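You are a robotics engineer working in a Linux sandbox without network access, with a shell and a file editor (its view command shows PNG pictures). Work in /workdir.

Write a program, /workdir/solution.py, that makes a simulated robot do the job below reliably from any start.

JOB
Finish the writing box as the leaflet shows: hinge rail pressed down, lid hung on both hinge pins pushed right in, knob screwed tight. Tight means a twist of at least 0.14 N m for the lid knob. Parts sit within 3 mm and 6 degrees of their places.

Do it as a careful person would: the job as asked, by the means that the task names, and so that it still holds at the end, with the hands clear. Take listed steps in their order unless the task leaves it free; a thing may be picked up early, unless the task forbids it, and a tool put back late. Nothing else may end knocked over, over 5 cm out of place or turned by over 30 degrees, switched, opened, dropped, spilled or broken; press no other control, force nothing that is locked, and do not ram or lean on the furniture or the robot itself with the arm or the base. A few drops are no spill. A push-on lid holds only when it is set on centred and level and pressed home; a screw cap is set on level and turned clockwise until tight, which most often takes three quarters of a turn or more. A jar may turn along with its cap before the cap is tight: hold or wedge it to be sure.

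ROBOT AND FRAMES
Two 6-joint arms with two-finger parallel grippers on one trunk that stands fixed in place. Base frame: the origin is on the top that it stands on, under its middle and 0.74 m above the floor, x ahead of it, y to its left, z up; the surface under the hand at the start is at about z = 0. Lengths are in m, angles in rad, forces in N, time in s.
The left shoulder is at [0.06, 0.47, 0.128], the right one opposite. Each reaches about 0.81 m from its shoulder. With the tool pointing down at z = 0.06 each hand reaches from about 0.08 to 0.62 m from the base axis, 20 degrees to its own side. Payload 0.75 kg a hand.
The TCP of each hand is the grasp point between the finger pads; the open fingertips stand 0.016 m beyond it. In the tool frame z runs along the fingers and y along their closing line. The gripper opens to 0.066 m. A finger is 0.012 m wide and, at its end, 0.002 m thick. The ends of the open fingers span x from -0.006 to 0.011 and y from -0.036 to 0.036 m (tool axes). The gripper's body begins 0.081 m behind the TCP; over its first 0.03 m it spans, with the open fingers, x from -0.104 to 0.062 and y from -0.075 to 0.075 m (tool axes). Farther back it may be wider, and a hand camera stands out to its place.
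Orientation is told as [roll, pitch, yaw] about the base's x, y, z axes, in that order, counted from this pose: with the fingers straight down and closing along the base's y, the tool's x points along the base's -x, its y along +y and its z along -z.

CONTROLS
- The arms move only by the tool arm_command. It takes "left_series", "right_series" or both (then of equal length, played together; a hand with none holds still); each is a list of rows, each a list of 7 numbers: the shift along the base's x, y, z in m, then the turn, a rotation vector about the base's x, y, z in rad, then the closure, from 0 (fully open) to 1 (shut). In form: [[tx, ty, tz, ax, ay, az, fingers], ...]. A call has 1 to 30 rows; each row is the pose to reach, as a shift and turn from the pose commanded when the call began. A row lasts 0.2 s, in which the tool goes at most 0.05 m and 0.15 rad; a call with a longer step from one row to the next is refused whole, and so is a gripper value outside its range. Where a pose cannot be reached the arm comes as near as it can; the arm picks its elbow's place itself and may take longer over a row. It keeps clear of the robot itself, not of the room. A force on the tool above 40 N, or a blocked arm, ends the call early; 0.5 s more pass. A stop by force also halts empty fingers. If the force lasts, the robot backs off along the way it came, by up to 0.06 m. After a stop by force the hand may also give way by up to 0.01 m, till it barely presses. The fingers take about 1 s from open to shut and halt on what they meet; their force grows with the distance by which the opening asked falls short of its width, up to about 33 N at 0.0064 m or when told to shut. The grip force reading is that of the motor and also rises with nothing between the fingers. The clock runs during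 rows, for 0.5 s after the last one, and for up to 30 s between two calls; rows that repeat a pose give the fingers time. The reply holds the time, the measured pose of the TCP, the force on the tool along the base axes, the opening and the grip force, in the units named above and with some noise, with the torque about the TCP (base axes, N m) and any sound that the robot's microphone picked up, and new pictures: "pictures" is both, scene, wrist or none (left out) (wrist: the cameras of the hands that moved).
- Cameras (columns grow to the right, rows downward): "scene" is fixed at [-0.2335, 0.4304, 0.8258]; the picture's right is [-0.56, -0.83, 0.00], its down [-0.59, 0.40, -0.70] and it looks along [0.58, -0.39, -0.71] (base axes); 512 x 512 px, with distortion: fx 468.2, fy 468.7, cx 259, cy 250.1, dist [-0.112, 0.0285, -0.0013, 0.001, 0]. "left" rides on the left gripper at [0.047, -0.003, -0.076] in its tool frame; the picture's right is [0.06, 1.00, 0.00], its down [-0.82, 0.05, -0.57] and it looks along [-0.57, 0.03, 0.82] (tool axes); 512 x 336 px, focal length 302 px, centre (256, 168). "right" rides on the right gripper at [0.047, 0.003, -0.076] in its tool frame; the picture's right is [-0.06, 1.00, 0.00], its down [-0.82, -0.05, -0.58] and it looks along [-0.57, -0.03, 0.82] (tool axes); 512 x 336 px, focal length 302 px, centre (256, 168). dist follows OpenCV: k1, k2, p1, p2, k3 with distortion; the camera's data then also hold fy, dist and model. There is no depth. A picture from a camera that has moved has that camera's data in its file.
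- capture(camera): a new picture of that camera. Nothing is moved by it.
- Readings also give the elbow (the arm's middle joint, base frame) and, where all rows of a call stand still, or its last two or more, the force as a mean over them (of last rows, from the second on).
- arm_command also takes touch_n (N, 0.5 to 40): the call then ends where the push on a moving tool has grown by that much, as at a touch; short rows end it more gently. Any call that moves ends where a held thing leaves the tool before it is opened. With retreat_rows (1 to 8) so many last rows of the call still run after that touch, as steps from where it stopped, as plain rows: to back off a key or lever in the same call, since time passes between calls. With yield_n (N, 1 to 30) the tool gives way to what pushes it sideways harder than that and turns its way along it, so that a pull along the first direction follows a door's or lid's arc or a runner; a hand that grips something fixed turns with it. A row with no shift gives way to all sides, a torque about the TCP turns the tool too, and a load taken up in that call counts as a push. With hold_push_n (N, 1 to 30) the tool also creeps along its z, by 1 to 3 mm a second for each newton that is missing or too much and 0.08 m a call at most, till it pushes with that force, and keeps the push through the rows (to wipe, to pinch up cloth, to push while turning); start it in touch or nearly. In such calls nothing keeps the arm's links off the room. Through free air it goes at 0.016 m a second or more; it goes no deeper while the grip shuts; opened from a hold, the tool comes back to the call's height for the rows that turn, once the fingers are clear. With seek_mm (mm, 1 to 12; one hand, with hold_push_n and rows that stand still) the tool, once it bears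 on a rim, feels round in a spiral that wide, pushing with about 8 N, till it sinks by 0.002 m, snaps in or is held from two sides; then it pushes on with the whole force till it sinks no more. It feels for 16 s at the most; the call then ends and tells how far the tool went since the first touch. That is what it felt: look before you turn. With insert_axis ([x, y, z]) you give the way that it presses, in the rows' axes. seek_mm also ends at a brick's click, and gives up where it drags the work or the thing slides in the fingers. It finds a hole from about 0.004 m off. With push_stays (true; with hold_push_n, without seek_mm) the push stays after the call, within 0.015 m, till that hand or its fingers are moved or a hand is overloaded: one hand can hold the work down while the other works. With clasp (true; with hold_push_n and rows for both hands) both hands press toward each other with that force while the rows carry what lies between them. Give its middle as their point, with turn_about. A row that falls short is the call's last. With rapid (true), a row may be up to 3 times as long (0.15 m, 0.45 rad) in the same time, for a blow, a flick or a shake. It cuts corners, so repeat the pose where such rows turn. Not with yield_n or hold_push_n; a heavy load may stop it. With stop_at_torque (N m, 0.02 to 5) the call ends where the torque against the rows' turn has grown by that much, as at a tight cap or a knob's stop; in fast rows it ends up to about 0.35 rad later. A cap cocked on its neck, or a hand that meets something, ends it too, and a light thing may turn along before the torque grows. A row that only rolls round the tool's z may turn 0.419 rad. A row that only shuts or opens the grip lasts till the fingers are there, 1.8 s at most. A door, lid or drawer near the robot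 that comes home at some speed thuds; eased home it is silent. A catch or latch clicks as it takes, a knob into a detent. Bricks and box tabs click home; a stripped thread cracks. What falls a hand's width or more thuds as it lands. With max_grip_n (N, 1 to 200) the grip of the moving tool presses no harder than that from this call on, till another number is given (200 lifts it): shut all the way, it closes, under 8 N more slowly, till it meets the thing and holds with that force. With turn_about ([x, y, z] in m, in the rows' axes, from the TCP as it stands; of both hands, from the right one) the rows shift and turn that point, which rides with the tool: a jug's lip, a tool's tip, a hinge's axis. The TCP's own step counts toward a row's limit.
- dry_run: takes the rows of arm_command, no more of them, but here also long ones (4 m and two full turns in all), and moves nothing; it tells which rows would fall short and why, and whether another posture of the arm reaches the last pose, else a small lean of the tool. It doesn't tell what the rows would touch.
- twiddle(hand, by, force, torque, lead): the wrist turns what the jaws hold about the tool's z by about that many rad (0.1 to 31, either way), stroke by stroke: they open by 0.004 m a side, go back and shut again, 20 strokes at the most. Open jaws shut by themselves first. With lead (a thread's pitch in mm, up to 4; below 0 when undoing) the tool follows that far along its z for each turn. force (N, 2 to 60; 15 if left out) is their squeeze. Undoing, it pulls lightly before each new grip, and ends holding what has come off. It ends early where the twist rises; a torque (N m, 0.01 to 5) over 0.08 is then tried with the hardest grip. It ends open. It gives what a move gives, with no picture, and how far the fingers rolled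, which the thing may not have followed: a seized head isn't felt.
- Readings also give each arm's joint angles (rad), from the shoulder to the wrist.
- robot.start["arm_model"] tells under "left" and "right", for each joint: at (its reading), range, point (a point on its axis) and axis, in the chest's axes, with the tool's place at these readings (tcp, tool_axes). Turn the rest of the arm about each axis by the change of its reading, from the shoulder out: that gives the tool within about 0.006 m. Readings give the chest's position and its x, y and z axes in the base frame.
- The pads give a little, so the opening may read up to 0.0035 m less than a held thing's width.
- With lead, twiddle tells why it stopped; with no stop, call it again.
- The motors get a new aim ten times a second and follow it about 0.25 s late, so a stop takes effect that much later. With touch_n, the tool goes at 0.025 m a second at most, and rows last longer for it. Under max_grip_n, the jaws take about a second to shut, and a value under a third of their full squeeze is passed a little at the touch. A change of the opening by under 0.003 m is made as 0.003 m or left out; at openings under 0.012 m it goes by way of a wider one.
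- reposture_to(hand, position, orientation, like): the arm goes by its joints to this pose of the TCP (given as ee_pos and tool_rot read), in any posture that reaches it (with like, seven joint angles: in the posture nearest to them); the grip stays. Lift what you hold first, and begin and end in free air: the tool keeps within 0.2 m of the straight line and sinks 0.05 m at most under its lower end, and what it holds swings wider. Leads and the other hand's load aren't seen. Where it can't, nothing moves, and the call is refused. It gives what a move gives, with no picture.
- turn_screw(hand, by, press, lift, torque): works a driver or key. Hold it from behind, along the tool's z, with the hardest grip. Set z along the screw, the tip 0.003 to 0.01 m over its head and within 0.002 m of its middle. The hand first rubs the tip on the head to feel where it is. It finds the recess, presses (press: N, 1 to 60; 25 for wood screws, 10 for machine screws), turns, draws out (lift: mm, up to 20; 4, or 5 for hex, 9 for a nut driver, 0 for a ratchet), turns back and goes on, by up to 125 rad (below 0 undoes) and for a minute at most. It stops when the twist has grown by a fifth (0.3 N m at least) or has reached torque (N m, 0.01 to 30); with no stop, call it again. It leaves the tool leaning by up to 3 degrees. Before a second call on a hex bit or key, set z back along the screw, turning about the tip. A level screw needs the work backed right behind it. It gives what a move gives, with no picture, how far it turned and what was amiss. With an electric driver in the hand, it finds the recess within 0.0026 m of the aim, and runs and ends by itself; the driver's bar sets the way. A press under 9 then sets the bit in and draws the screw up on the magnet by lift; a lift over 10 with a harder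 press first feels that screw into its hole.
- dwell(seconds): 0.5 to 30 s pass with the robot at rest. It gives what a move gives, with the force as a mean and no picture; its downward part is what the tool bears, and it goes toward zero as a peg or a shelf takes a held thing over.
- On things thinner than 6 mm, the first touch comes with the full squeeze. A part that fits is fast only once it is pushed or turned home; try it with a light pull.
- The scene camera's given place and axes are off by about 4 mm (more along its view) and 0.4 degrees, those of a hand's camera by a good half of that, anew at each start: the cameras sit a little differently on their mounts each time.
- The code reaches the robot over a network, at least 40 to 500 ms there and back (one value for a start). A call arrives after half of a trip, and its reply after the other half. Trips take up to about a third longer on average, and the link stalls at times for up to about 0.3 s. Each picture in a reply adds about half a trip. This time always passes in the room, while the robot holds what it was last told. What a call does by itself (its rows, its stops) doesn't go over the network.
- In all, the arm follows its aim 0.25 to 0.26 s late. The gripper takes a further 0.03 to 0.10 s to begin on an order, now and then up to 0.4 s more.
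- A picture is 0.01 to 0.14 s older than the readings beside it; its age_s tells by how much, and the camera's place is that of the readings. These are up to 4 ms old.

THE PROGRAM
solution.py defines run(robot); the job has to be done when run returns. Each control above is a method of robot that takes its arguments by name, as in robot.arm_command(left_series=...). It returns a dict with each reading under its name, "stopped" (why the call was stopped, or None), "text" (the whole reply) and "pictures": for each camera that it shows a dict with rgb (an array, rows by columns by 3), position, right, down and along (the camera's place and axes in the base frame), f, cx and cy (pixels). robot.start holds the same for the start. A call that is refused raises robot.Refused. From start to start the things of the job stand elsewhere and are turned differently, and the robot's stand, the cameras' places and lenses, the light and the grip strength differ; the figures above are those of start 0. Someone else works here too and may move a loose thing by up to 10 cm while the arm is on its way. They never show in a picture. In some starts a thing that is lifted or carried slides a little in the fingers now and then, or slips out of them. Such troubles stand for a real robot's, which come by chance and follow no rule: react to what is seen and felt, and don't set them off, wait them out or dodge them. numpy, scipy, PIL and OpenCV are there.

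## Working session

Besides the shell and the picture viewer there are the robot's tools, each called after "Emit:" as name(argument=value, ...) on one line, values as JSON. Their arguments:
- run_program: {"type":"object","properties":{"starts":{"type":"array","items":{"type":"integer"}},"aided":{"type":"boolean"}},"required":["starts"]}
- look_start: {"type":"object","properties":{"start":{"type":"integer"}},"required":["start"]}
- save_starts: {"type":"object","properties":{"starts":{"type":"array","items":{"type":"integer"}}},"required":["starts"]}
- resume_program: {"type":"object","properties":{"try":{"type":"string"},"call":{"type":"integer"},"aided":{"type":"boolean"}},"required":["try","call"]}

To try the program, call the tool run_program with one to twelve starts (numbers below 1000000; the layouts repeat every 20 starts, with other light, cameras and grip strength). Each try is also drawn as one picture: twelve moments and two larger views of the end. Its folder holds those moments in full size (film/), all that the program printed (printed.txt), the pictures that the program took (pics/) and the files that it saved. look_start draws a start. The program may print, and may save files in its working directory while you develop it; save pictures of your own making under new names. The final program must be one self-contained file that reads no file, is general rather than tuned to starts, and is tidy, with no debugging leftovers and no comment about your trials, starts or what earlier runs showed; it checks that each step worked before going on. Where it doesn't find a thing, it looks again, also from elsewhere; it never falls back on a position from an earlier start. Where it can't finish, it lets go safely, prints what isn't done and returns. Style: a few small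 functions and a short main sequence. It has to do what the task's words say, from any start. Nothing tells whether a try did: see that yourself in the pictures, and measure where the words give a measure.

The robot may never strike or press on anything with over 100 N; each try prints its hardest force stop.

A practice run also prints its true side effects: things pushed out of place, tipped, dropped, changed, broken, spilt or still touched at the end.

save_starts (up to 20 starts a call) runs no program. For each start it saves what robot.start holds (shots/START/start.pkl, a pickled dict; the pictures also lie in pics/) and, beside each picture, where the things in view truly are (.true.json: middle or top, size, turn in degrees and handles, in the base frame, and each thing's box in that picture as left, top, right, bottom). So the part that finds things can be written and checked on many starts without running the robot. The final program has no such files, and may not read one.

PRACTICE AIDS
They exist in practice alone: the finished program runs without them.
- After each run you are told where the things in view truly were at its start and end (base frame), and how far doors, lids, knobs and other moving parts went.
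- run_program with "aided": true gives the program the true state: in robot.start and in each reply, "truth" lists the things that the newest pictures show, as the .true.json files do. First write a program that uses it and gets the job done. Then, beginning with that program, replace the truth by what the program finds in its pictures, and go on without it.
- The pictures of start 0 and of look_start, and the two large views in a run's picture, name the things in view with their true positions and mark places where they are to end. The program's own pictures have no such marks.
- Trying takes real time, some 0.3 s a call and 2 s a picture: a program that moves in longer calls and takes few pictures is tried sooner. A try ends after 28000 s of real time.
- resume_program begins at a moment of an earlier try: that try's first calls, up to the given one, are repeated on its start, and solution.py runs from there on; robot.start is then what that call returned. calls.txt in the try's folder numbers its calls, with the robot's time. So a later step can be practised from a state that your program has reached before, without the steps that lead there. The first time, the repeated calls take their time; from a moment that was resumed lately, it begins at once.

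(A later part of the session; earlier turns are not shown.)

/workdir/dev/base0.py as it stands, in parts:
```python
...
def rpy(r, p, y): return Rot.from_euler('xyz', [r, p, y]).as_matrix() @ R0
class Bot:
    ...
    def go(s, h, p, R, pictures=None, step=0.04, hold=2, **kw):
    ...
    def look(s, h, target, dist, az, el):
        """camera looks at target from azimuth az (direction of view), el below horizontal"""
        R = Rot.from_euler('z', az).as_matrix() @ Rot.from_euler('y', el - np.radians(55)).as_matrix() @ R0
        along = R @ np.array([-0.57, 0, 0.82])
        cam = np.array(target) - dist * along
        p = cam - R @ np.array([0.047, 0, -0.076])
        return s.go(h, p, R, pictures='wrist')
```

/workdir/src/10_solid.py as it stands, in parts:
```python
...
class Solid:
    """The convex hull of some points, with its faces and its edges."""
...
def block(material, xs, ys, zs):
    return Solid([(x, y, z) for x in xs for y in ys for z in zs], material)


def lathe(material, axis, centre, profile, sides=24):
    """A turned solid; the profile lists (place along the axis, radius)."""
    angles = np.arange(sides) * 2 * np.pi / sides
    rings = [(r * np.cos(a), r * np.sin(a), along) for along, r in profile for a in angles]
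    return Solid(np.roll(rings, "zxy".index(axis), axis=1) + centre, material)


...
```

View /tmp/a.png

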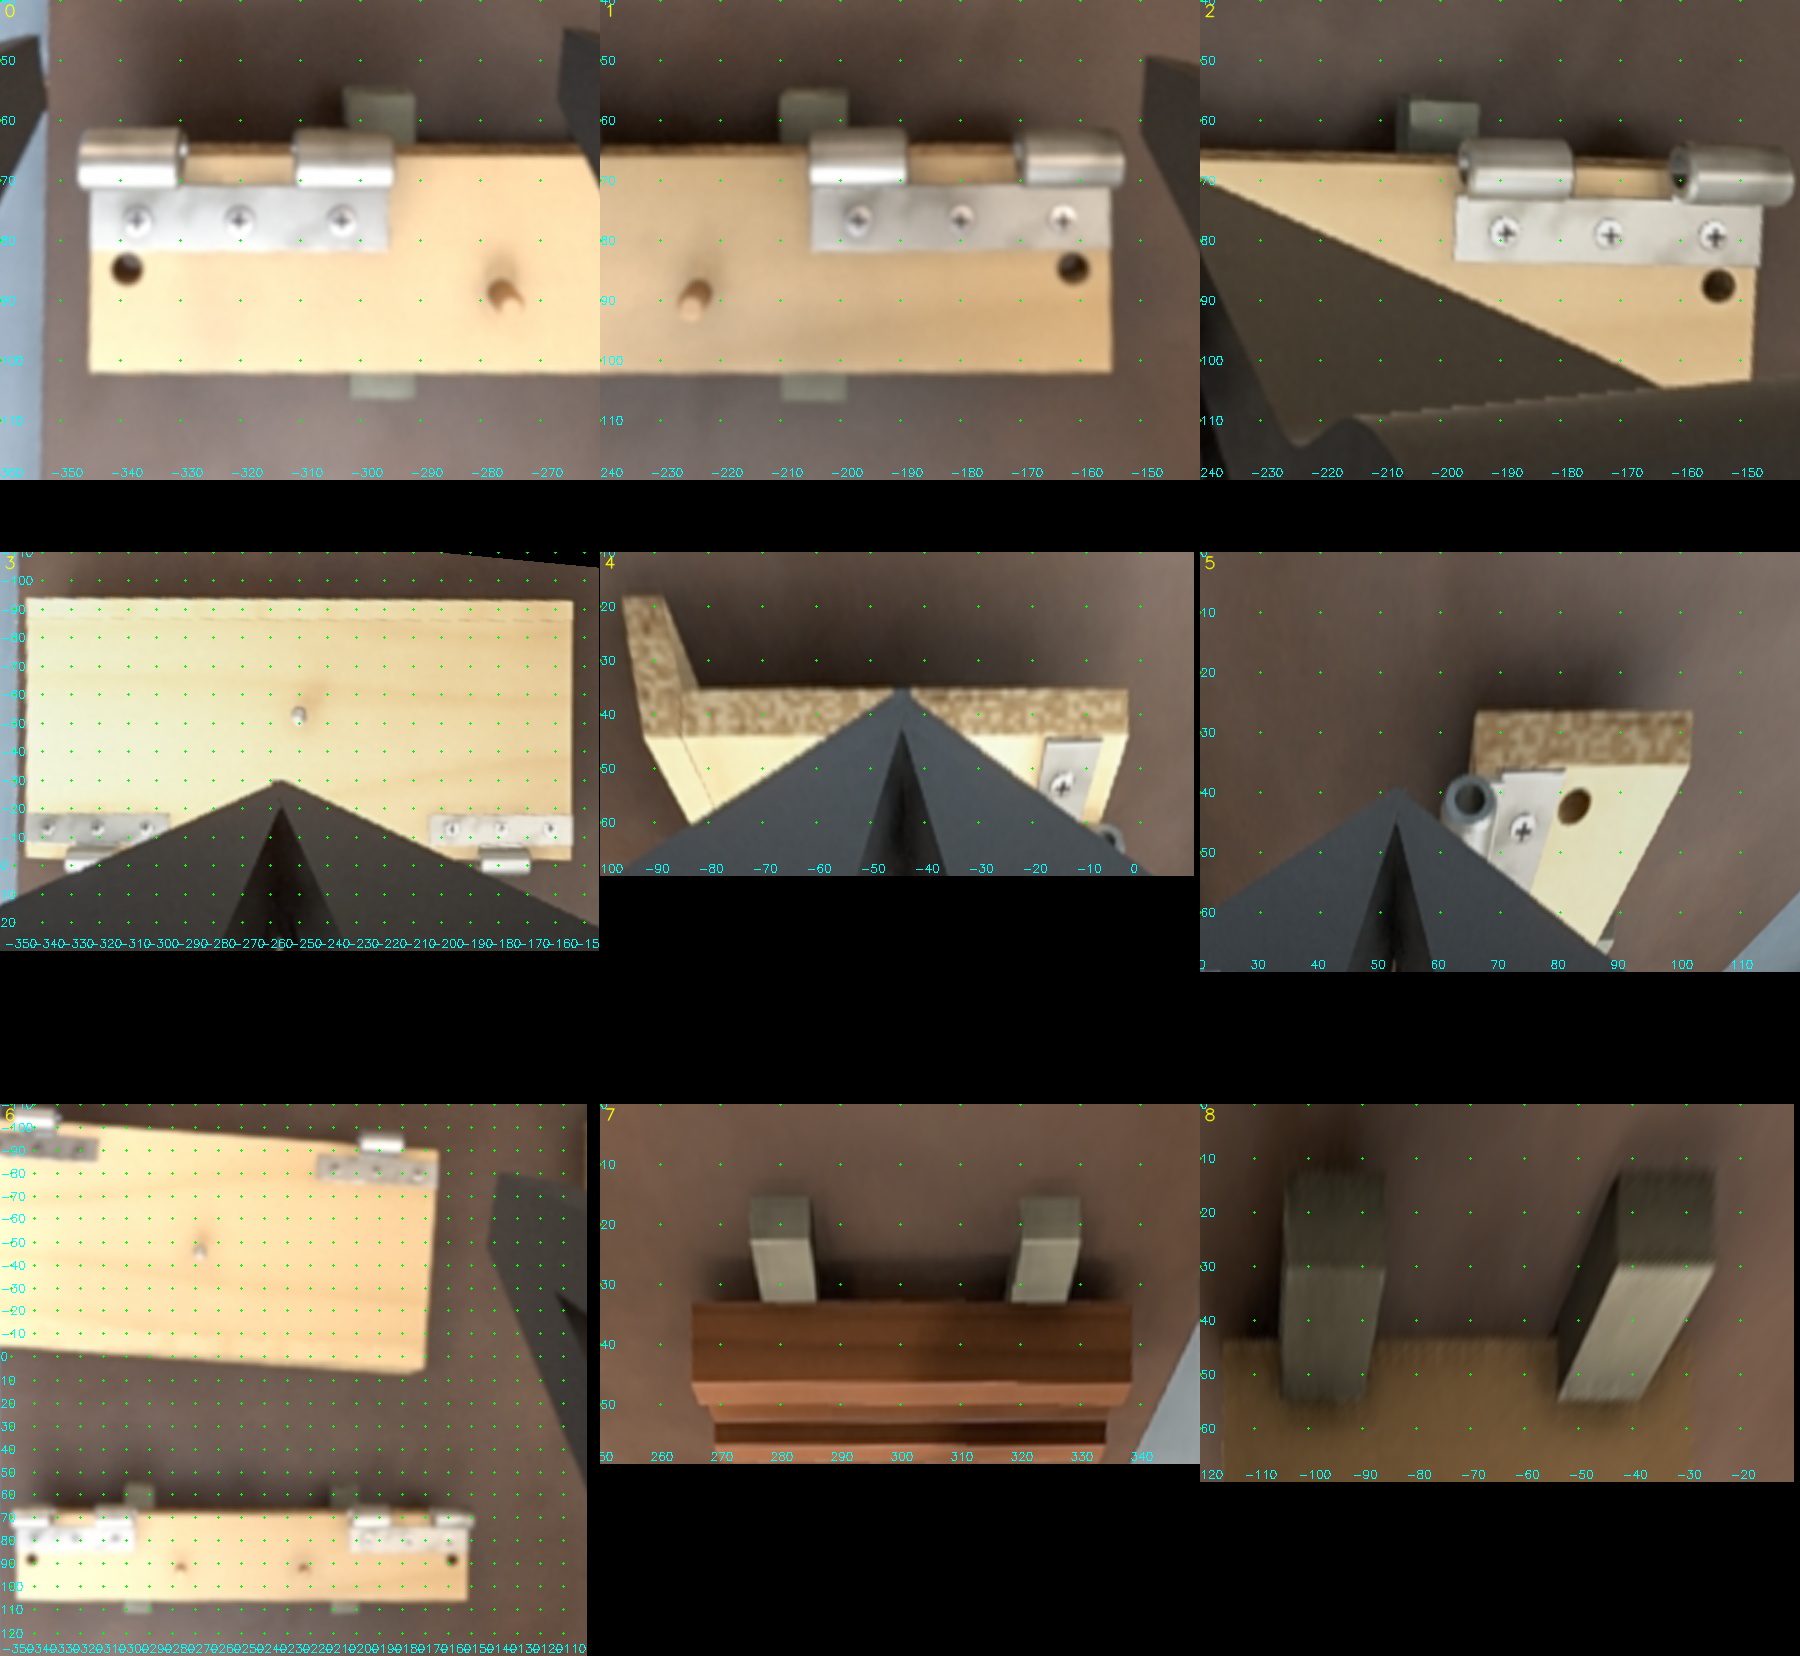

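View /tmp/b.png

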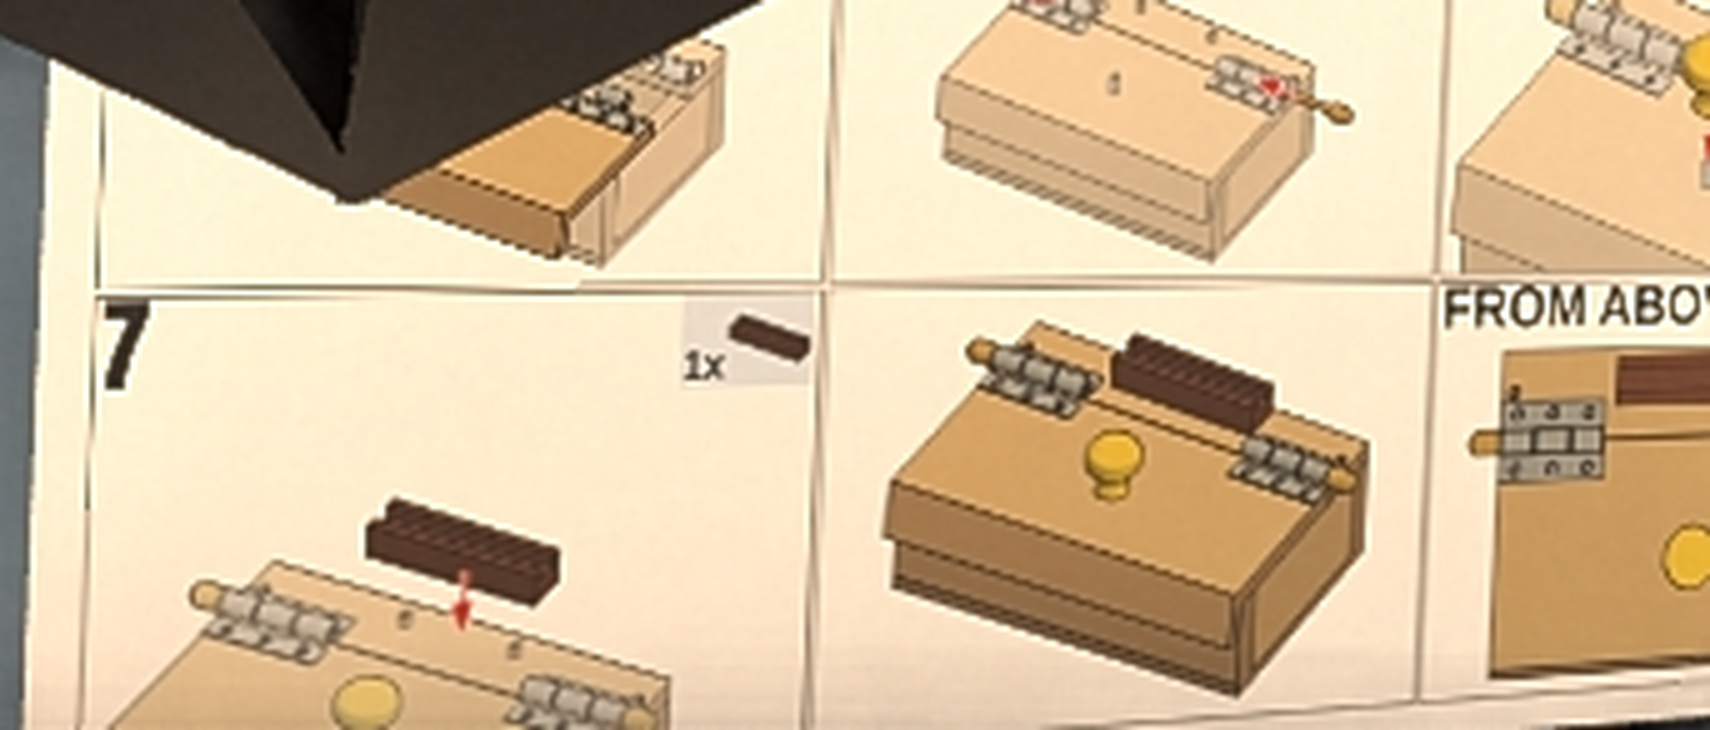

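```bash
cd /workdir; cat dev/base0.py > solution.py; cat >> solution.py <<'EOF'
def run(robot):
    b = Bot(robot); d = np.radians
    T = {t['name']: np.array(t['centre']) for t in robot.start['truth']}
    o = T['box partition'] - [-0.065, 0.29, 0.039]
    def L(h, t, dist, az, el): b.look(h, o + t, dist, d(az), d(el))
    k = T['lid knob'] - o; l = T['box lid'] - o
    b.go('left', [0.3, 0.3, 0.25], rpy(0,0,0))
    L('left', [-0.02, 0.22, 0.02], 0.3, 0, 85)
    L('left', [-0.06, 0.29, 0.03], 0.17, 0, 70)
    L('left', [-0.065, 0.29, 0.03], 0.16, -90, 45)
    L('left', k, 0.15, -60, 35)
    L('left', k, 0.14, -30, 65)
    L('left', [0.08, 0.3, 0.03], 0.15, -80, 40)
    L('left', [0.06, 0.2, 0.03], 0.15, -80, 45)
    L('left', [0.06, 0.2, 0.03], 0.14, -20, 60)
    L('left', [0.05, 0.2, 0.03], 0.15, 0, 35)
    L('left', [-0.04, 0.07, 0.05], 0.2, -90, 40)
    L('left', [-0.04, 0.06, 0.06], 0.19, -60, 70)
    L('left', [-0.03, 0.06, 0.05], 0.2, -10, 45)
    b.go('left', [0.3, 0.35, 0.25], rpy(0,0,0))
    b.go('right', [0.3, -0.35, 0.25], rpy(0,0,0))
    L('right', [0.02, -0.25, 0.03], 0.3, 0, 85)
    L('right', [0.08, -0.30, 0.04], 0.14, 0, 75)
    L('right', [0.07, -0.21, 0.04], 0.15, 20, 45)
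    L('right', [0.07, -0.31, 0.04], 0.14, 90, 35)
    L('right', [0.02, -0.30, 0.04], 0.18, 70, 60)
    L('right', l + [0.01, -0.05, 0.0], 0.16, 20, 70)
    L('right', l + [0, -0.06, 0.0], 0.18, 90, 35)
    L('right', l, 0.2, 50, 45)
    L('right', [-0.04, -0.06, 0.05], 0.2, 90, 40)
    L('right', [-0.04, -0.05, 0.06], 0.19, 60, 65)
    L('right', [-0.03, -0.06, 0.05], 0.2, 10, 45)
    pickle.dump(b.log, open('log.pkl', 'wb'))
EOF
cat > dev/pmodel.py <<'EOF'
SIDES = (-1, 1)
P0 = dict(boardx=160, boardy=360, boxw=12, floor=23, slot_y=30, slot_w=3.25, slot_d=4, dow_x=-1, dow_y=89, dow_r=2.5, dow_r2=2, dow_z=71.5,
  stop_z=25, stop_d=10, stop_in=.3, stop_y0=52, stop_y1=82, stop_x0=-60, stop_x1=-30,
  ph_x0=21, ph_x1=39, ph_y0=3.3, ph_y1=16, ph_z=31, ph_cx=-65, ph_cy=290,
  cr_y0=173, cr_y1=215, cr_w=9, cr_g=3, cr_z=35, cr_zb=31, cr_xa=30, cr_xb=90,
  rb_x0=70, rb_x1=110, rb_y0=17.5, rb_y1=27.5, rb_z=23, rb_cy=302,
  ab_x0=56, ab_x1=108, ab_y0=42, ab_y1=54, ab_z=27, lb_x0=-70, lb_x1=-20, lb_y0=50, lb_y1=62, lb_z=35,
  p_l=51.5, p_t=3, r_x0=.3, r_x1=36, r_t=9, k_z=14.5, k_r=4.5, k_a=45, k_b=61, k_c=79, k_d=95, k_e=62, k_f=78, bore=2.3, leaf0=5, leaf1=16, leaf_t=1, leaf_y0=45,
  hole_x=19.3, hole_r=2.6, rd_x=23, rd_y=26, rd_r=2.2, rd_r2=1.8, rd_z=16,
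  l_x1=-.5, l_t=9, ap_xo=-92.5, ap_xi=-85.5, ap_zb=-17, ap_xob=-96, ap_xib=-88.5, st_x=-51, st_r=2, st_z=20,
  pin_tip=-51, pin_cone=-45, pin_rt=.7, pin_r=2, pin_h=11, pin_R=5, pin_e=13, pin_re=2.5,
  kn_r0=8, kn_z0=3, kn_rn=5.5, kn_z1=11, kn_r1=9, kn_z2=14, kn_R=13, kn_z3=19, kn_r4=11.5, kn_z4=22, kn_r5=7,
  re_w=10, re_l=40, re_wi=5, re_zi=10,
  f_xa=8.3, f_xb=-1.7, f_z=13.5, f_t=1.3, f_y=0, f_xc=24, f_xd=-27, f_yi=7.7, f_yo=31)
def build(P):
    globals().update({k + '_': v for k, v in P.items()})
    S = {}
    s = [block("table", (-600, 600), (-900, 900), (-20, 0)), block("board", (-boardx_, boardx_), (-boardy_, boardy_), (0, 15))]
    s[0].edges = []
    s += [block("wood", (-105, 15), (-95, 95), (15, floor_))]
    for k in SIDES:
        s += [block("wood", (-105, 15), ((95 - boxw_) * k, 95 * k), (15, 65)),
              block("wood", (-45 + k * (60 - boxw_ + slot_d_), -45 + 60 * k), (-95, 95), (15, 65))]
        s += [block("wood", (-45 + k * (60 - boxw_), -45 + 60 * k), ys, (15, 65)) for ys in ((-95, slot_y_ - slot_w_), (slot_y_ + slot_w_, 95))]
        s += [block("hole", (-45 + k * (60 - boxw_ + .3), -45 + k * (60 - boxw_ + slot_d_)), (slot_y_ - slot_w_, slot_y_ + slot_w_), (24, 64.7))]
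        s += [lathe("wood", "z", (dow_x_, dow_y_ * k, 0), [(65, dow_r_), (dow_z_, dow_r_), (73, dow_r2_)])]
        s += [block("grey", (stop_x0_, stop_x1_), (k * (95 + stop_in_), k * (95 + stop_d_)), (15, stop_z_))]
        for j in SIDES:
            s += [block("grey", (-45 + j * (60 + stop_in_), -45 + j * (60 + stop_d_)), (k * stop_y0_, k * stop_y1_), (15, stop_z_))]
            s += [block("grey", (ph_cx_ + j * ph_x0_, ph_cx_ + j * ph_x1_), (ph_cy_ + k * ph_y0_, ph_cy_ + k * ph_y1_), (15, ph_z_))]
        for x in (cr_xa_, cr_xb_):
            s += [block("grey", (x + k * cr_g_, x + k * cr_w_), (cr_y0_, cr_y1_), (15, cr_z_))]
        s += [block("grey", (rb_x0_, rb_x1_), (rb_cy_ + k * rb_y0_, rb_cy_ + k * rb_y1_), (15, rb_z_))]
        s += [block("grey", (ab_x0_, ab_x1_), (-250 + k * ab_y0_, -250 + k * ab_y1_), (15, ab_z_))]
        s += [block("grey", (lb_x0_, lb_x1_), (-250 + k * lb_y0_, -250 + k * lb_y1_), (15, lb_z_))]
    s += [block("grey", (x - cr_w_, x + cr_w_), (cr_y0_, cr_y1_), (15, cr_zb_)) for x in (cr_xa_, cr_xb_)]
    S['bench'] = s
    S['partition'] = [block("wood", (-p_l_, p_l_), (-p_t_, p_t_), (0, 42))]
    def knuckle(a, b, k): return [rod("steel", "y", (0, 0, k_z_), (a * k, b * k), k_r_), rod("hole", "y", (0, 0, k_z_), ((a - .05) * k, (b + .05) * k), bore_)]
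    s = [block("pine", (r_x0_, r_x1_), (-95, 95), (0, r_t_))]
    for k in SIDES:
        s += knuckle(k_a_, k_b_, k) + knuckle(k_c_, k_d_, k)
        s += [block("steel", (leaf0_, leaf1_), (leaf_y0_ * k, 95 * k), (r_t_, r_t_ + leaf_t_)), rod("hole", "z", (hole_x_, dow_y_ * k, 0), (1, r_t_ + .05), hole_r_),
              lathe("wood", "z", (rd_x_, rd_y_ * k, 0), [(r_t_, rd_r_), (rd_z_ - 1, rd_r_), (rd_z_, rd_r2_)])]
    S['rail'] = s
    s = [block("pine", (ap_xi_, l_x1_), (-95, 95), (0, l_t_)), Solid([(x, y, z) for y in (-95, 95) for x, z in ((ap_xo_, l_t_), (ap_xi_, l_t_), (ap_xi_, 0), (ap_xob_, ap_zb_), (ap_xib_, ap_zb_))], "pine"),
         rod("steel", "z", (st_x_, 0, 0), (l_t_, st_z_), st_r_)]
    for k in SIDES:
        s += knuckle(k_e_, k_f_, k) + [block("steel", (-leaf0_, -leaf1_), (leaf_y0_ * k, 95 * k), (l_t_, l_t_ + leaf_t_))]
    S['lid'] = s
    S['pin'] = [lathe("brass", "y", (0, 0, 0), [(pin_tip_, pin_rt_), (pin_cone_, pin_r_), (0, pin_r_)]), lathe("brass", "y", (0, 0, 0), [(0, pin_R_), (pin_h_, pin_R_), (pin_e_, pin_re_)])]
    S['knob'] = [lathe("yellow", "z", (0, 0, 0), [(0, kn_r0_), (kn_z0_, kn_r0_), (kn_z0_ + 2, kn_rn_)]), rod("yellow", "z", (0, 0, 0), (kn_z0_, kn_z1_ + 1), kn_rn_),
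                 lathe("yellow", "z", (0, 0, 0), [(kn_z1_, kn_r1_), (kn_z2_, kn_R_), (kn_z3_, kn_R_), (kn_z4_, kn_r4_), (24, kn_r5_)])]
    S['rest'] = [block("red", (-re_w_, re_w_), (-re_l_, re_l_), (0, re_zi_))] + [block("red", (re_wi_ * k, re_w_ * k), (-re_l_, re_l_), (0, 15)) for k in SIDES]
    for side in SIDES:
        def hull(m, pts): return Solid(np.array(pts) * (1, side, 1), m)
        S['f', side] = [hull("finger", [(f_xa_, f_y_, f_z_), (f_xb_, f_y_, f_z_), (f_xa_, f_t_, f_z_), (f_xb_, f_t_, f_z_), (f_xc_, f_yi_, -62), (f_xd_, f_yi_, -62), (f_xc_, f_yo_, -62), (f_xd_, f_yo_, -62)]),
           hull("unknown", [(x, y, z) for x, z in ((19, -41), (27, -46), (31, -55), (31, -80), (0, -80), (0, -41)) for y in (6, 36)])]
    return S
EOF
```

```text
(no output)
```

Emit:
run_program(starts=[1,18,5,11], aided=true)

```text
start 1: the program ran to its end; ended at 72 s after 26 calls; force stops 0; side effects: none; picture: runs/005_start1/film.png
truly, at the start (base frame, m): box partition middle [0.255, 0.3, 0.039], turned -90.0 degrees; box lid middle [0.274, -0.24, 0.037], turned -90.0 degrees; pen rest middle [0.41, 0.312, 0.031], turned -90.0 degrees; hinge pin middle [0.35, 0.209, 0.033], turned 0.0 degrees; hinge pin middle [0.41, 0.199, 0.033], turned 180.0 degrees; hinge rail middle [0.402, -0.24, 0.037], turned -90.0 degrees; lid knob middle [0.273, 0.261, 0.027], turned -175.0 degrees
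truly, at the end (base frame, m): box partition middle [0.259, 0.239, 0.039], turned -88.0 degrees; box lid middle [0.294, -0.3, 0.037], turned -88.0 degrees; pen rest middle [0.415, 0.256, 0.031], turned -88.0 degrees; hinge pin middle [0.358, 0.152, 0.033], turned 2.0 degrees; hinge pin middle [0.418, 0.143, 0.033], turned -178.0 degrees; hinge rail middle [0.422, -0.296, 0.037], turned -88.0 degrees; lid knob middle [0.28, 0.201, 0.027], turned -173.0 degrees; plywood writing box middle [0.288, -0.05, 0.044], turned -88.0 degrees; hinged box board middle [0.333, -0.049, 0.018], turned -88.0 degrees; writing box leaflet middle [0.608, -0.032, 0.133], turned -90.0 degrees
left go [0.3  0.3  0.25] err [-1.   2.1  2.9] [-0.2 -0.3  0.3] None [0.7, -0.6, 1.3] 1.9
left go [0.278 0.23  0.229] err [ 0.9  0.5 -3.8] [ 0.3 -0.1  0.1] None [-4.2, 3.6, -1.3] 4.0
left go [0.228 0.3   0.104] err [-1.5 -0.3  0. ] [ 0.3  0.8 -0.2] None [3.8, -1.9, -0.1] 6.3
left go [0.255 0.353 0.077] err [-1.5 -1.4  1.2] [-0.6  1.5 -0.7] None [3.0, -0.4, 0.1] 10.2
left go [0.247 0.306 0.058] err [ 4.8 16.  -2.5] [ 2.6 -1.3 -1.9] None [0.8, 21.3, 9.7] 12.7
left go [0.251 0.274 0.071] err [-5.4  0.4 -2.2] [ 1.4 -0.3  1.3] None [-6.8, 16.0, -1.6] 15.3
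left go [0.391 0.359 0.065] err [ -2.7 -15.1   2.5] [-2.2  2.2  0.7] None [-3.8, 0.2, 0.3] 18.4
left go [0.372 0.255 0.07 ] err [0.7 0.6 0.1] [-0.2  0.4 -0.1] None [-2.7, 2.2, 0.1] 20.6
left go [0.352 0.22  0.072] err [2.5 1.3 0.1] [ 1.  -0.  -0.2] None [-3.3, 2.3, -2.4] 23.6
left go [0.318 0.21  0.061] err [ 2.5  0.9 -3.3] [1.  0.1 0.2] None [3.4, -2.8, -1.3] 26.1
left go [0.28  0.167 0.118] err [-3.1 -1.2  2.8] [-0.1  1.7 -0.1] None [-0.7, 1.7, -0.3] 30.0
left go [0.261 0.103 0.153] err [ 2.1 -1.1 -0.5] [-0.  -0.3 -0.3] None [-2.0, 5.0, -1.0] 32.7
left go [0.21  0.084 0.125] err [ 0.2 -1.1 -6.8] [1.5 0.2 0.1] None [2.0, -5.4, 0.5] 35.6
left go [0.3  0.35 0.25] err [-0.3 -2.4  4. ] [-0.6 -0.1  0.4] None [1.1, 0.1, -0.8] 38.7
right go [ 0.3  -0.35  0.25] err [ 1.2  0.  -1.9] [-0.6 -0.   0.1] None [2.6, 1.5, -0.4] 41.0
right go [ 0.318 -0.24   0.239] err [-1.1 -2.7  1.6] [-0.4 -0.5 -0.3] None [-4.2, -3.6, -1.9] 43.0
right go [ 0.382 -0.29   0.088] err [-0.5  3.6  3.4] [ 0.9 -0.2  0.2] None [0.9, -0.1, 1.9] 45.6
right go [ 0.347 -0.216  0.08 ] err [-1.7 -3.  -7.3] [-0.8  1.   0. ] None [3.7, 2.8, -0.7] 48.1
right go [ 0.39  -0.344  0.065] err [-1.9  1.2  4.4] [ 1.1  1.2 -0. ] None [-3.5, -0.4, -0.3] 51.4
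right go [ 0.323 -0.336  0.116] err [ 1.4 -1.2 -3.5] [-0.6  0.8  0.1] None [1.8, 1.1, -1.7] 53.8
right go [ 0.257 -0.3    0.102] err [5.  1.6 7.1] [-0.9 -1.6  0.6] None [0.2, -0.4, 0.9] 56.7
right go [ 0.274 -0.377  0.085] err [-1.5 -0.4  1.2] [-0.3  0.2 -0.2] None [1.1, 0.3, 0.9] 60.3
right go [ 0.222 -0.302  0.112] err [-2.9 -2.6 -4.1] [-0.1  0.5  0.1] None [-1.9, -2.6, -1.3] 63.0
right go [ 0.28  -0.137  0.118] err [ 1.2 -1.4 -2.5] [-0.2  0.2 -0.6] None [-2.2, -3.1, -0.9] 65.7
right go [ 0.257 -0.08   0.149] err [ 0.6  1.8 -0.2] [-0.  -0.1  0.8] None [-2.6, -5.3, -1.2] 68.2
right go [ 0.21  -0.064  0.125] err [ 0.9  1.4 -7.2] [-1.6 -0.3 -0.2] None [0.8, 5.9, 0.1] 71.1

start 18: the program ran to its end; ended at 61 s after 26 calls; force stops 1, the hardest at 45 N; side effects: none; picture: runs/005_start18/film.png
truly, at the start (base frame, m): box partition middle [0.305, 0.3, 0.039], turned -90.0 degrees; box lid middle [0.312, -0.226, 0.03], turned -174.0 degrees; pen rest middle [0.46, 0.312, 0.031], turned -90.0 degrees; hinge pin middle [0.4, 0.209, 0.033], turned 0.0 degrees; hinge pin middle [0.46, 0.199, 0.033], turned 180.0 degrees; hinge rail middle [0.452, -0.24, 0.037], turned -90.0 degrees; lid knob middle [0.359, 0.223, 0.027], turned -11.0 degrees
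truly, at the end (base frame, m): box partition middle [0.321, 0.254, 0.039], turned -91.0 degrees; box lid middle [0.322, -0.272, 0.03], turned -176.0 degrees; pen rest middle [0.474, 0.266, 0.031], turned -90.0 degrees; hinge pin middle [0.414, 0.163, 0.033], turned 0.0 degrees; hinge pin middle [0.474, 0.152, 0.033], turned 179.0 degrees; hinge rail middle [0.462, -0.287, 0.037], turned -90.0 degrees; lid knob middle [0.373, 0.177, 0.027], turned -11.0 degrees; plywood writing box middle [0.338, -0.036, 0.044], turned -91.0 degrees; hinged box board middle [0.383, -0.037, 0.018], turned -91.0 degrees; writing box leaflet middle [0.659, 0.037, 0.133], turned -94.0 degrees
9] err [-1.2  0.  -5.2] [ 0.7  0.3 -0.4] None [-4.8, 2.5, -2.9] 3.9
left go [0.278 0.3   0.104] err [ 1.4 -1.9  1.9] [-0.1  0.5  0. ] None [3.9, -2.2, 0.4] 5.9
left go [0.305 0.353 0.077] err [-2.1  0.9  0. ] [-0.4  1.6 -0.3] None [3.8, -2.7, 0.1] 9.4
left go [0.333 0.268 0.058] err [ 8.2 23.9  3.9] [ 1.7 -1.8 -0.6] None [-11.5, 25.6, 21.2] 11.3
left go [0.337 0.236 0.071] err [  5.5  55.9 -10.9] [-18.4 -20.9 -30. ] stopped in row 2 (left hand): the force on the tool passed its limit at 45 N (the readings are from after the stop); the commanded pose is now the measured one [3.6, -0.6, -0.4] 12.5
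left go [0.441 0.359 0.065] err [-3.6  1.3  0.2] [-0.8 -0.   0.4] None [-5.0, -0.1, -0.7] 14.2
left go [0.422 0.255 0.07 ] err [0.  0.7 0.6] [ 0.2  0.1 -0.5] None [-4.2, 1.9, 0.5] 16.0
left go [0.402 0.22  0.072] err [ 2.4  1.2 -1.4] [1.3 0.1 0. ] None [-3.3, 2.2, -0.3] 18.8
left go [0.368 0.21  0.061] err [ 1.7 -1.2 -4.1] [0.8 0.3 0.2] None [3.8, -3.9, -1.6] 20.9
left go [0.33  0.167 0.118] err [-2.5  0.6  4.3] [-0.4  1.7 -0.3] None [-4.6, 2.2, -1.1] 24.5
left go [0.311 0.103 0.153] err [ 2.2 -2.  -0.7] [ 0.4 -0.5 -0.2] None [-4.6, 5.9, -2.8] 26.8
left go [0.26  0.084 0.125] err [ 0.8 -1.  -4.8] [ 1.3 -0.  -0. ] None [2.5, -5.7, 0.3] 29.4
left go [0.3  0.35 0.25] err [0.6 0.7 4.9] [-0.5  0.4  0.2] None [0.0, -0.2, -2.9] 32.2
right go [ 0.3  -0.35  0.25] err [ 1.9  0.7 -2.6] [-0.6  0.5 -0.1] None [1.5, -0.1, -0.1] 34.1
right go [ 0.368 -0.24   0.239] err [ 1.1 -3.   2.9] [ 0.1 -0.6 -0.3] None [-4.8, -3.2, -2.7] 35.9
right go [ 0.432 -0.29   0.088] err [-3.2 -0.1  2.6] [ 0.2 -0.2 -0. ] None [-0.8, -0.1, 0.9] 38.1
right go [ 0.397 -0.216  0.08 ] err [-2.3  1.9 -8.7] [-0.5  1.1  0.3] None [3.5, 3.4, 0.1] 40.3
right go [ 0.44  -0.344  0.065] err [-1.6 -0.6  5.7] [ 1.5  1.1 -0.1] None [-4.9, -0.8, 0.4] 43.2
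right go [ 0.373 -0.336  0.116] err [ 3.1 -1.7 -6.1] [-0.6  1.1  0.6] None [0.3, 0.6, -2.1] 45.4
right go [ 0.295 -0.286  0.095] err [3.5 1.4 7.1] [-1.5 -1.1  0.2] None [2.7, 1.3, -1.0] 48.0
right go [ 0.312 -0.363  0.078] err [-1.4  1.   2.8] [0.6 0.4 0.2] None [1.9, 0.4, 0.7] 51.1
right go [ 0.26  -0.288  0.105] err [-4.  -4.2 -2.9] [-0.4  0.5  0.1] None [-0.4, -0.9, -1.7] 53.5
right go [ 0.33  -0.137  0.118] err [ 1.9  0.2 -2.6] [-0.3  0.4 -0.6] None [-3.4, -3.3, -0.8] 55.8
right go [ 0.307 -0.08   0.149] err [1.4 2.6 0.4] [-0.2 -0.4  0.6] None [-1.5, -2.4, -0.1] 58.0
right go [ 0.26  -0.064  0.125] err [ 1.2  0.6 -7.7] [-1.6 -0.3 -0.1] None [2.6, 5.3, -0.2] 60.6

start 5: the program ran to its end; ended at 61 s after 26 calls; force stops 2, the hardest at 62 N; side effects: none; picture: runs/005_start5/film.png
truly, at the start (base frame, m): box partition middle [0.205, 0.3, 0.039], turned -90.0 degrees; box lid middle [0.224, -0.24, 0.037], turned -90.0 degrees; pen rest middle [0.36, 0.312, 0.031], turned -90.0 degrees; hinge pin middle [0.3, 0.209, 0.033], turned 0.0 degrees; hinge pin middle [0.36, 0.199, 0.033], turned 180.0 degrees; hinge rail middle [0.352, -0.24, 0.037], turned -90.0 degrees; lid knob middle [0.195, 0.133, 0.027], turned -90.0 degrees
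truly, at the end (base frame, m): box partition middle [0.198, 0.253, 0.039], turned -87.0 degrees; box lid middle [0.242, -0.285, 0.037], turned -88.0 degrees; pen rest middle [0.352, 0.274, 0.031], turned -87.0 degrees; hinge pin middle [0.297, 0.169, 0.033], turned 4.0 degrees; hinge pin middle [0.358, 0.159, 0.033], turned -177.0 degrees; hinge rail middle [0.371, -0.278, 0.037], turned -87.0 degrees; lid knob middle [0.196, 0.087, 0.027], turned -88.0 degrees; plywood writing box middle [0.232, -0.036, 0.044], turned -87.0 degrees; hinged box board middle [0.277, -0.033, 0.018], turned -87.0 degrees; writing box leaflet middle [0.548, -0.027, 0.133], turned -90.0 degrees
t go [0.205 0.353 0.077] err [-1.8  0.2  0.8] [-0.1  1.2 -0.4] None [1.5, -0.9, 0.8] 9.1
left go [0.169 0.178 0.058] err [16.6 86.1  6.3] [  6.8   0.2 -15.7] stopped in row 5 (left hand): the force on the tool passed its limit at 53 N (the readings are from after the stop); the commanded pose is now the measured one [0.1, 4.1, 3.7] 11.0
left go [0.173 0.146 0.071] err [ 11.7 118.2  -6.3] [-13.  -13.5 -45.2] stopped in row 3 (left hand): the force on the tool passed its limit at 62 N (the readings are from after the stop); the commanded pose is now the measured one [0.2, 3.3, 4.4] 12.6
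left go [0.341 0.359 0.065] err [-4.5  0.2  2.2] [-0.4  0.7  1.3] None [-3.0, 0.1, -0.8] 14.8
left go [0.322 0.255 0.07 ] err [ 3.6  4.4 -0.4] [-0.3  0.1  0.2] None [-2.7, 2.1, -0.7] 16.5
left go [0.302 0.22  0.072] err [-0.3 -3.3 -0.6] [ 0.8 -0.1 -0.2] None [-2.1, 2.1, -0.4] 19.2
left go [0.268 0.21  0.061] err [ 1.9 -1.2 -3. ] [ 0.8  0.2 -0. ] None [2.1, -3.6, 0.0] 21.1
left go [0.23  0.167 0.118] err [-1.   0.8  1.4] [ 0.3  1.3 -0.1] None [-3.3, 2.3, -1.1] 24.7
left go [0.211 0.103 0.153] err [ 1.3 -0.2  0.5] [ 0.1 -0.4 -0.2] None [-1.9, 3.3, -1.7] 27.0
left go [0.16  0.084 0.125] err [-0.3 -1.6 -5.6] [ 1.2 -0.4 -0.2] None [0.6, -5.9, 0.1] 29.5
left go [0.3  0.35 0.25] err [ 0.1 -0.1  6.9] [-0.8 -0.1  0.3] None [-2.4, 0.3, -3.2] 32.4
right go [ 0.3  -0.35  0.25] err [ 3.5  0.3 -2. ] [-0.3 -0.3 -0.1] None [2.8, 1.5, 0.9] 34.5
right go [ 0.268 -0.24   0.239] err [-3.3 -1.6  0.8] [-0.2 -0.3 -0. ] None [-3.3, -2.0, -2.4] 36.4
right go [ 0.332 -0.29   0.088] err [-0.   2.   4.9] [ 0.4  0.1 -0.1] None [0.6, 0.3, 2.5] 38.5
right go [ 0.297 -0.216  0.08 ] err [-1.  -2.4 -7.9] [-0.9  0.9  0. ] None [2.8, 2.7, -1.3] 40.6
right go [ 0.34  -0.344  0.065] err [-2.9  1.3  6. ] [1.2 1.2 0.4] None [-3.7, 0.0, -1.0] 43.6
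right go [ 0.273 -0.336  0.116] err [ 1.6 -1.4 -3.7] [-0.6  0.5  0.2] None [0.5, -0.2, -2.7] 45.7
right go [ 0.207 -0.3    0.102] err [3.8 1.7 5.5] [-0.6 -1.6  0.4] None [0.1, 0.5, 1.0] 48.2
right go [ 0.224 -0.377  0.085] err [-0.3 -0.2  1. ] [-0.3  0.3 -0. ] None [-0.2, 0.4, 0.7] 51.4
right go [ 0.172 -0.302  0.112] err [-2.9 -2.  -3.3] [-0.5  0.2  0.1] None [-0.8, -1.5, -1.2] 53.7
right go [ 0.23  -0.137  0.118] err [ 1.2 -3.  -1.8] [-0.2  0.6 -0.3] None [-1.9, -3.2, -1.1] 56.0
right go [ 0.207 -0.08   0.149] err [ 0.6  1.4 -0.2] [-0.2 -0.4  0.6] None [-2.4, -6.4, -1.0] 58.1
right go [ 0.16  -0.064  0.125] err [-0.2  2.5 -6.4] [-1.3 -0.1 -0.2] None [0.0, 6.4, 0.2] 60.7

start 11: the program ran to its end; ended at 59 s after 26 calls; force stops 1, the hardest at 47 N; side effects: none; picture: runs/005_start11/film.png
truly, at the start (base frame, m): box partition middle [0.305, 0.25, 0.039], turned -90.0 degrees; box lid middle [0.305, -0.356, 0.036], turned 18.0 degrees; pen rest middle [0.46, 0.262, 0.031], turned -90.0 degrees; hinge pin middle [0.4, 0.159, 0.033], turned 0.0 degrees; hinge pin middle [0.46, 0.149, 0.033], turned 180.0 degrees; hinge rail middle [0.452, -0.29, 0.037], turned -90.0 degrees; lid knob middle [0.321, 0.085, 0.027], turned 171.0 degrees; plywood writing box middle [0.325, -0.04, 0.044], turned -90.0 degrees; hinged box board middle [0.37, -0.04, 0.018], turned -90.0 degrees; writing box leaflet middle [0.65, -0.13, 0.133], turned -90.0 degrees
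truly, at the end (base frame, m): box partition middle [0.305, 0.25, 0.039], turned -90.0 degrees; box lid middle [0.305, -0.356, 0.036], turned 18.0 degrees; pen rest middle [0.46, 0.262, 0.031], turned -90.0 degrees; hinge pin middle [0.4, 0.159, 0.033], turned 0.0 degrees; hinge pin middle [0.46, 0.149, 0.033], turned 180.0 degrees; hinge rail middle [0.452, -0.29, 0.037], turned -90.0 degrees; lid knob middle [0.321, 0.085, 0.027], turned 171.0 degrees; plywood writing box middle [0.325, -0.04, 0.044], turned -90.0 degrees; hinged box board middle [0.37, -0.04, 0.018], turned -90.0 degrees; writing box leaflet middle [0.65, -0.13, 0.133], turned -90.0 degrees
29] err [-3.3  1.6 -2.4] [ 0.1 -0.6  0. ] None [-4.6, 4.4, -2.7] 3.3
left go [0.278 0.25  0.104] err [ 1.5 -0.2 -0.5] [0.2 0.9 0.2] None [3.3, -1.9, -0.3] 5.1
left go [0.305 0.303 0.077] err [-2.3 -1.9  2.1] [-0.5  1.7 -0.6] None [1.9, -2.4, -1.3] 8.6
left go [0.295 0.13  0.058] err [  3.7 125.8  16.6] [  7.3   2.3 -22.2] stopped in row 4 (left hand): the force on the tool passed its limit at 47 N (the readings are from after the stop); the commanded pose is now the measured one [-0.7, 3.2, 5.0] 10.3
left go [0.299 0.098 0.071] err [1.4 0.7 0.8] [ 0.8 -0.4  0.2] None [-2.4, 4.7, -0.9] 12.9
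left go [0.441 0.309 0.065] err [-3.1 -0.7 -0.7] [-0.4  1.2 -0.2] None [-0.5, 0.0, -0.2] 15.3
left go [0.422 0.205 0.07 ] err [-1.8 -0.5  2.1] [ 0.1 -0.3 -0. ] None [-3.7, 2.4, 0.2] 16.9
left go [0.402 0.17  0.072] err [ 3.1  2.2 -1.2] [ 1.   0.  -0.2] None [-3.9, 3.9, -0.9] 19.5
left go [0.368 0.16  0.061] err [-0.  -0.3 -7.3] [1.3 0.2 0.4] None [2.5, -3.9, -2.5] 21.5
left go [0.33  0.117 0.118] err [-0.9 -1.2  6.9] [-0.5  2.  -0.2] None [-3.3, 3.7, -0.6] 24.9
left go [0.311 0.053 0.153] err [ 1.6 -0.2  0.1] [ 0.2 -0.  -0.5] None [-3.3, 7.5, -2.3] 27.1
left go [0.26  0.034 0.125] err [ 0.1 -0.8 -8.7] [1.9 0.1 0.4] None [2.3, -7.2, 0.0] 29.5
left go [0.3  0.35 0.25] err [-0.8 -0.6  5. ] [-1.1  0.1  0.2] None [0.7, -0.6, -2.5] 32.4
right go [ 0.3  -0.35  0.25] err [ 1.6 -0.6 -1. ] [-0.5  0.3 -0.3] None [3.0, 1.6, 0.3] 34.3
right go [ 0.368 -0.29   0.239] err [-1.4  0.5  1.7] [ 0.4 -0.8  0.1] None [-5.6, -2.2, -2.5] 36.1
right go [ 0.432 -0.34   0.088] err [-1.1  0.7  2.2] [ 0.2 -0.   0.1] None [1.5, 0.7, 1.7] 38.1
right go [ 0.397 -0.266  0.08 ] err [-1.3 -2.9 -7.8] [-0.5  1.3 -0.1] None [4.7, 2.2, -0.7] 40.1
right go [ 0.44  -0.394  0.065] err [-1.7  1.9  5.4] [ 1.7  1.1 -0.1] None [-4.2, 0.2, -0.5] 42.9
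right go [ 0.373 -0.386  0.116] err [ 4.8 -1.5 -3.8] [-0.3  0.3  0.5] None [5.0, 1.4, -0.7] 44.9
right go [ 0.288 -0.416  0.101] err [-0.3  2.2  4.3] [-0.9 -0.2  0.5] None [3.3, 1.8, 0.2] 47.3
right go [ 0.305 -0.493  0.084] err [-5.   0.5 -0.8] [ 0.6  0.9 -0.2] None [-3.8, 1.5, -1.2] 50.4
right go [ 0.253 -0.418  0.111] err [ 3.9 -1.8  3.9] [-0.6 -0.2  0.1] None [3.0, 1.1, -0.1] 52.5
right go [ 0.33  -0.187  0.118] err [-2.  -2.8 -5.6] [-0.3  0.4 -0.3] None [-2.5, -2.4, -1.0] 55.0
right go [ 0.307 -0.13   0.149] err [1.9 1.6 0.9] [-0.3 -0.4  0.7] None [-3.9, -4.5, -2.4] 57.0
right go [ 0.26  -0.114  0.125] err [ 1.9  1.1 -5.4] [-1.4  0.  -0.2] None [2.6, 5.5, 0.6] 59.4
```

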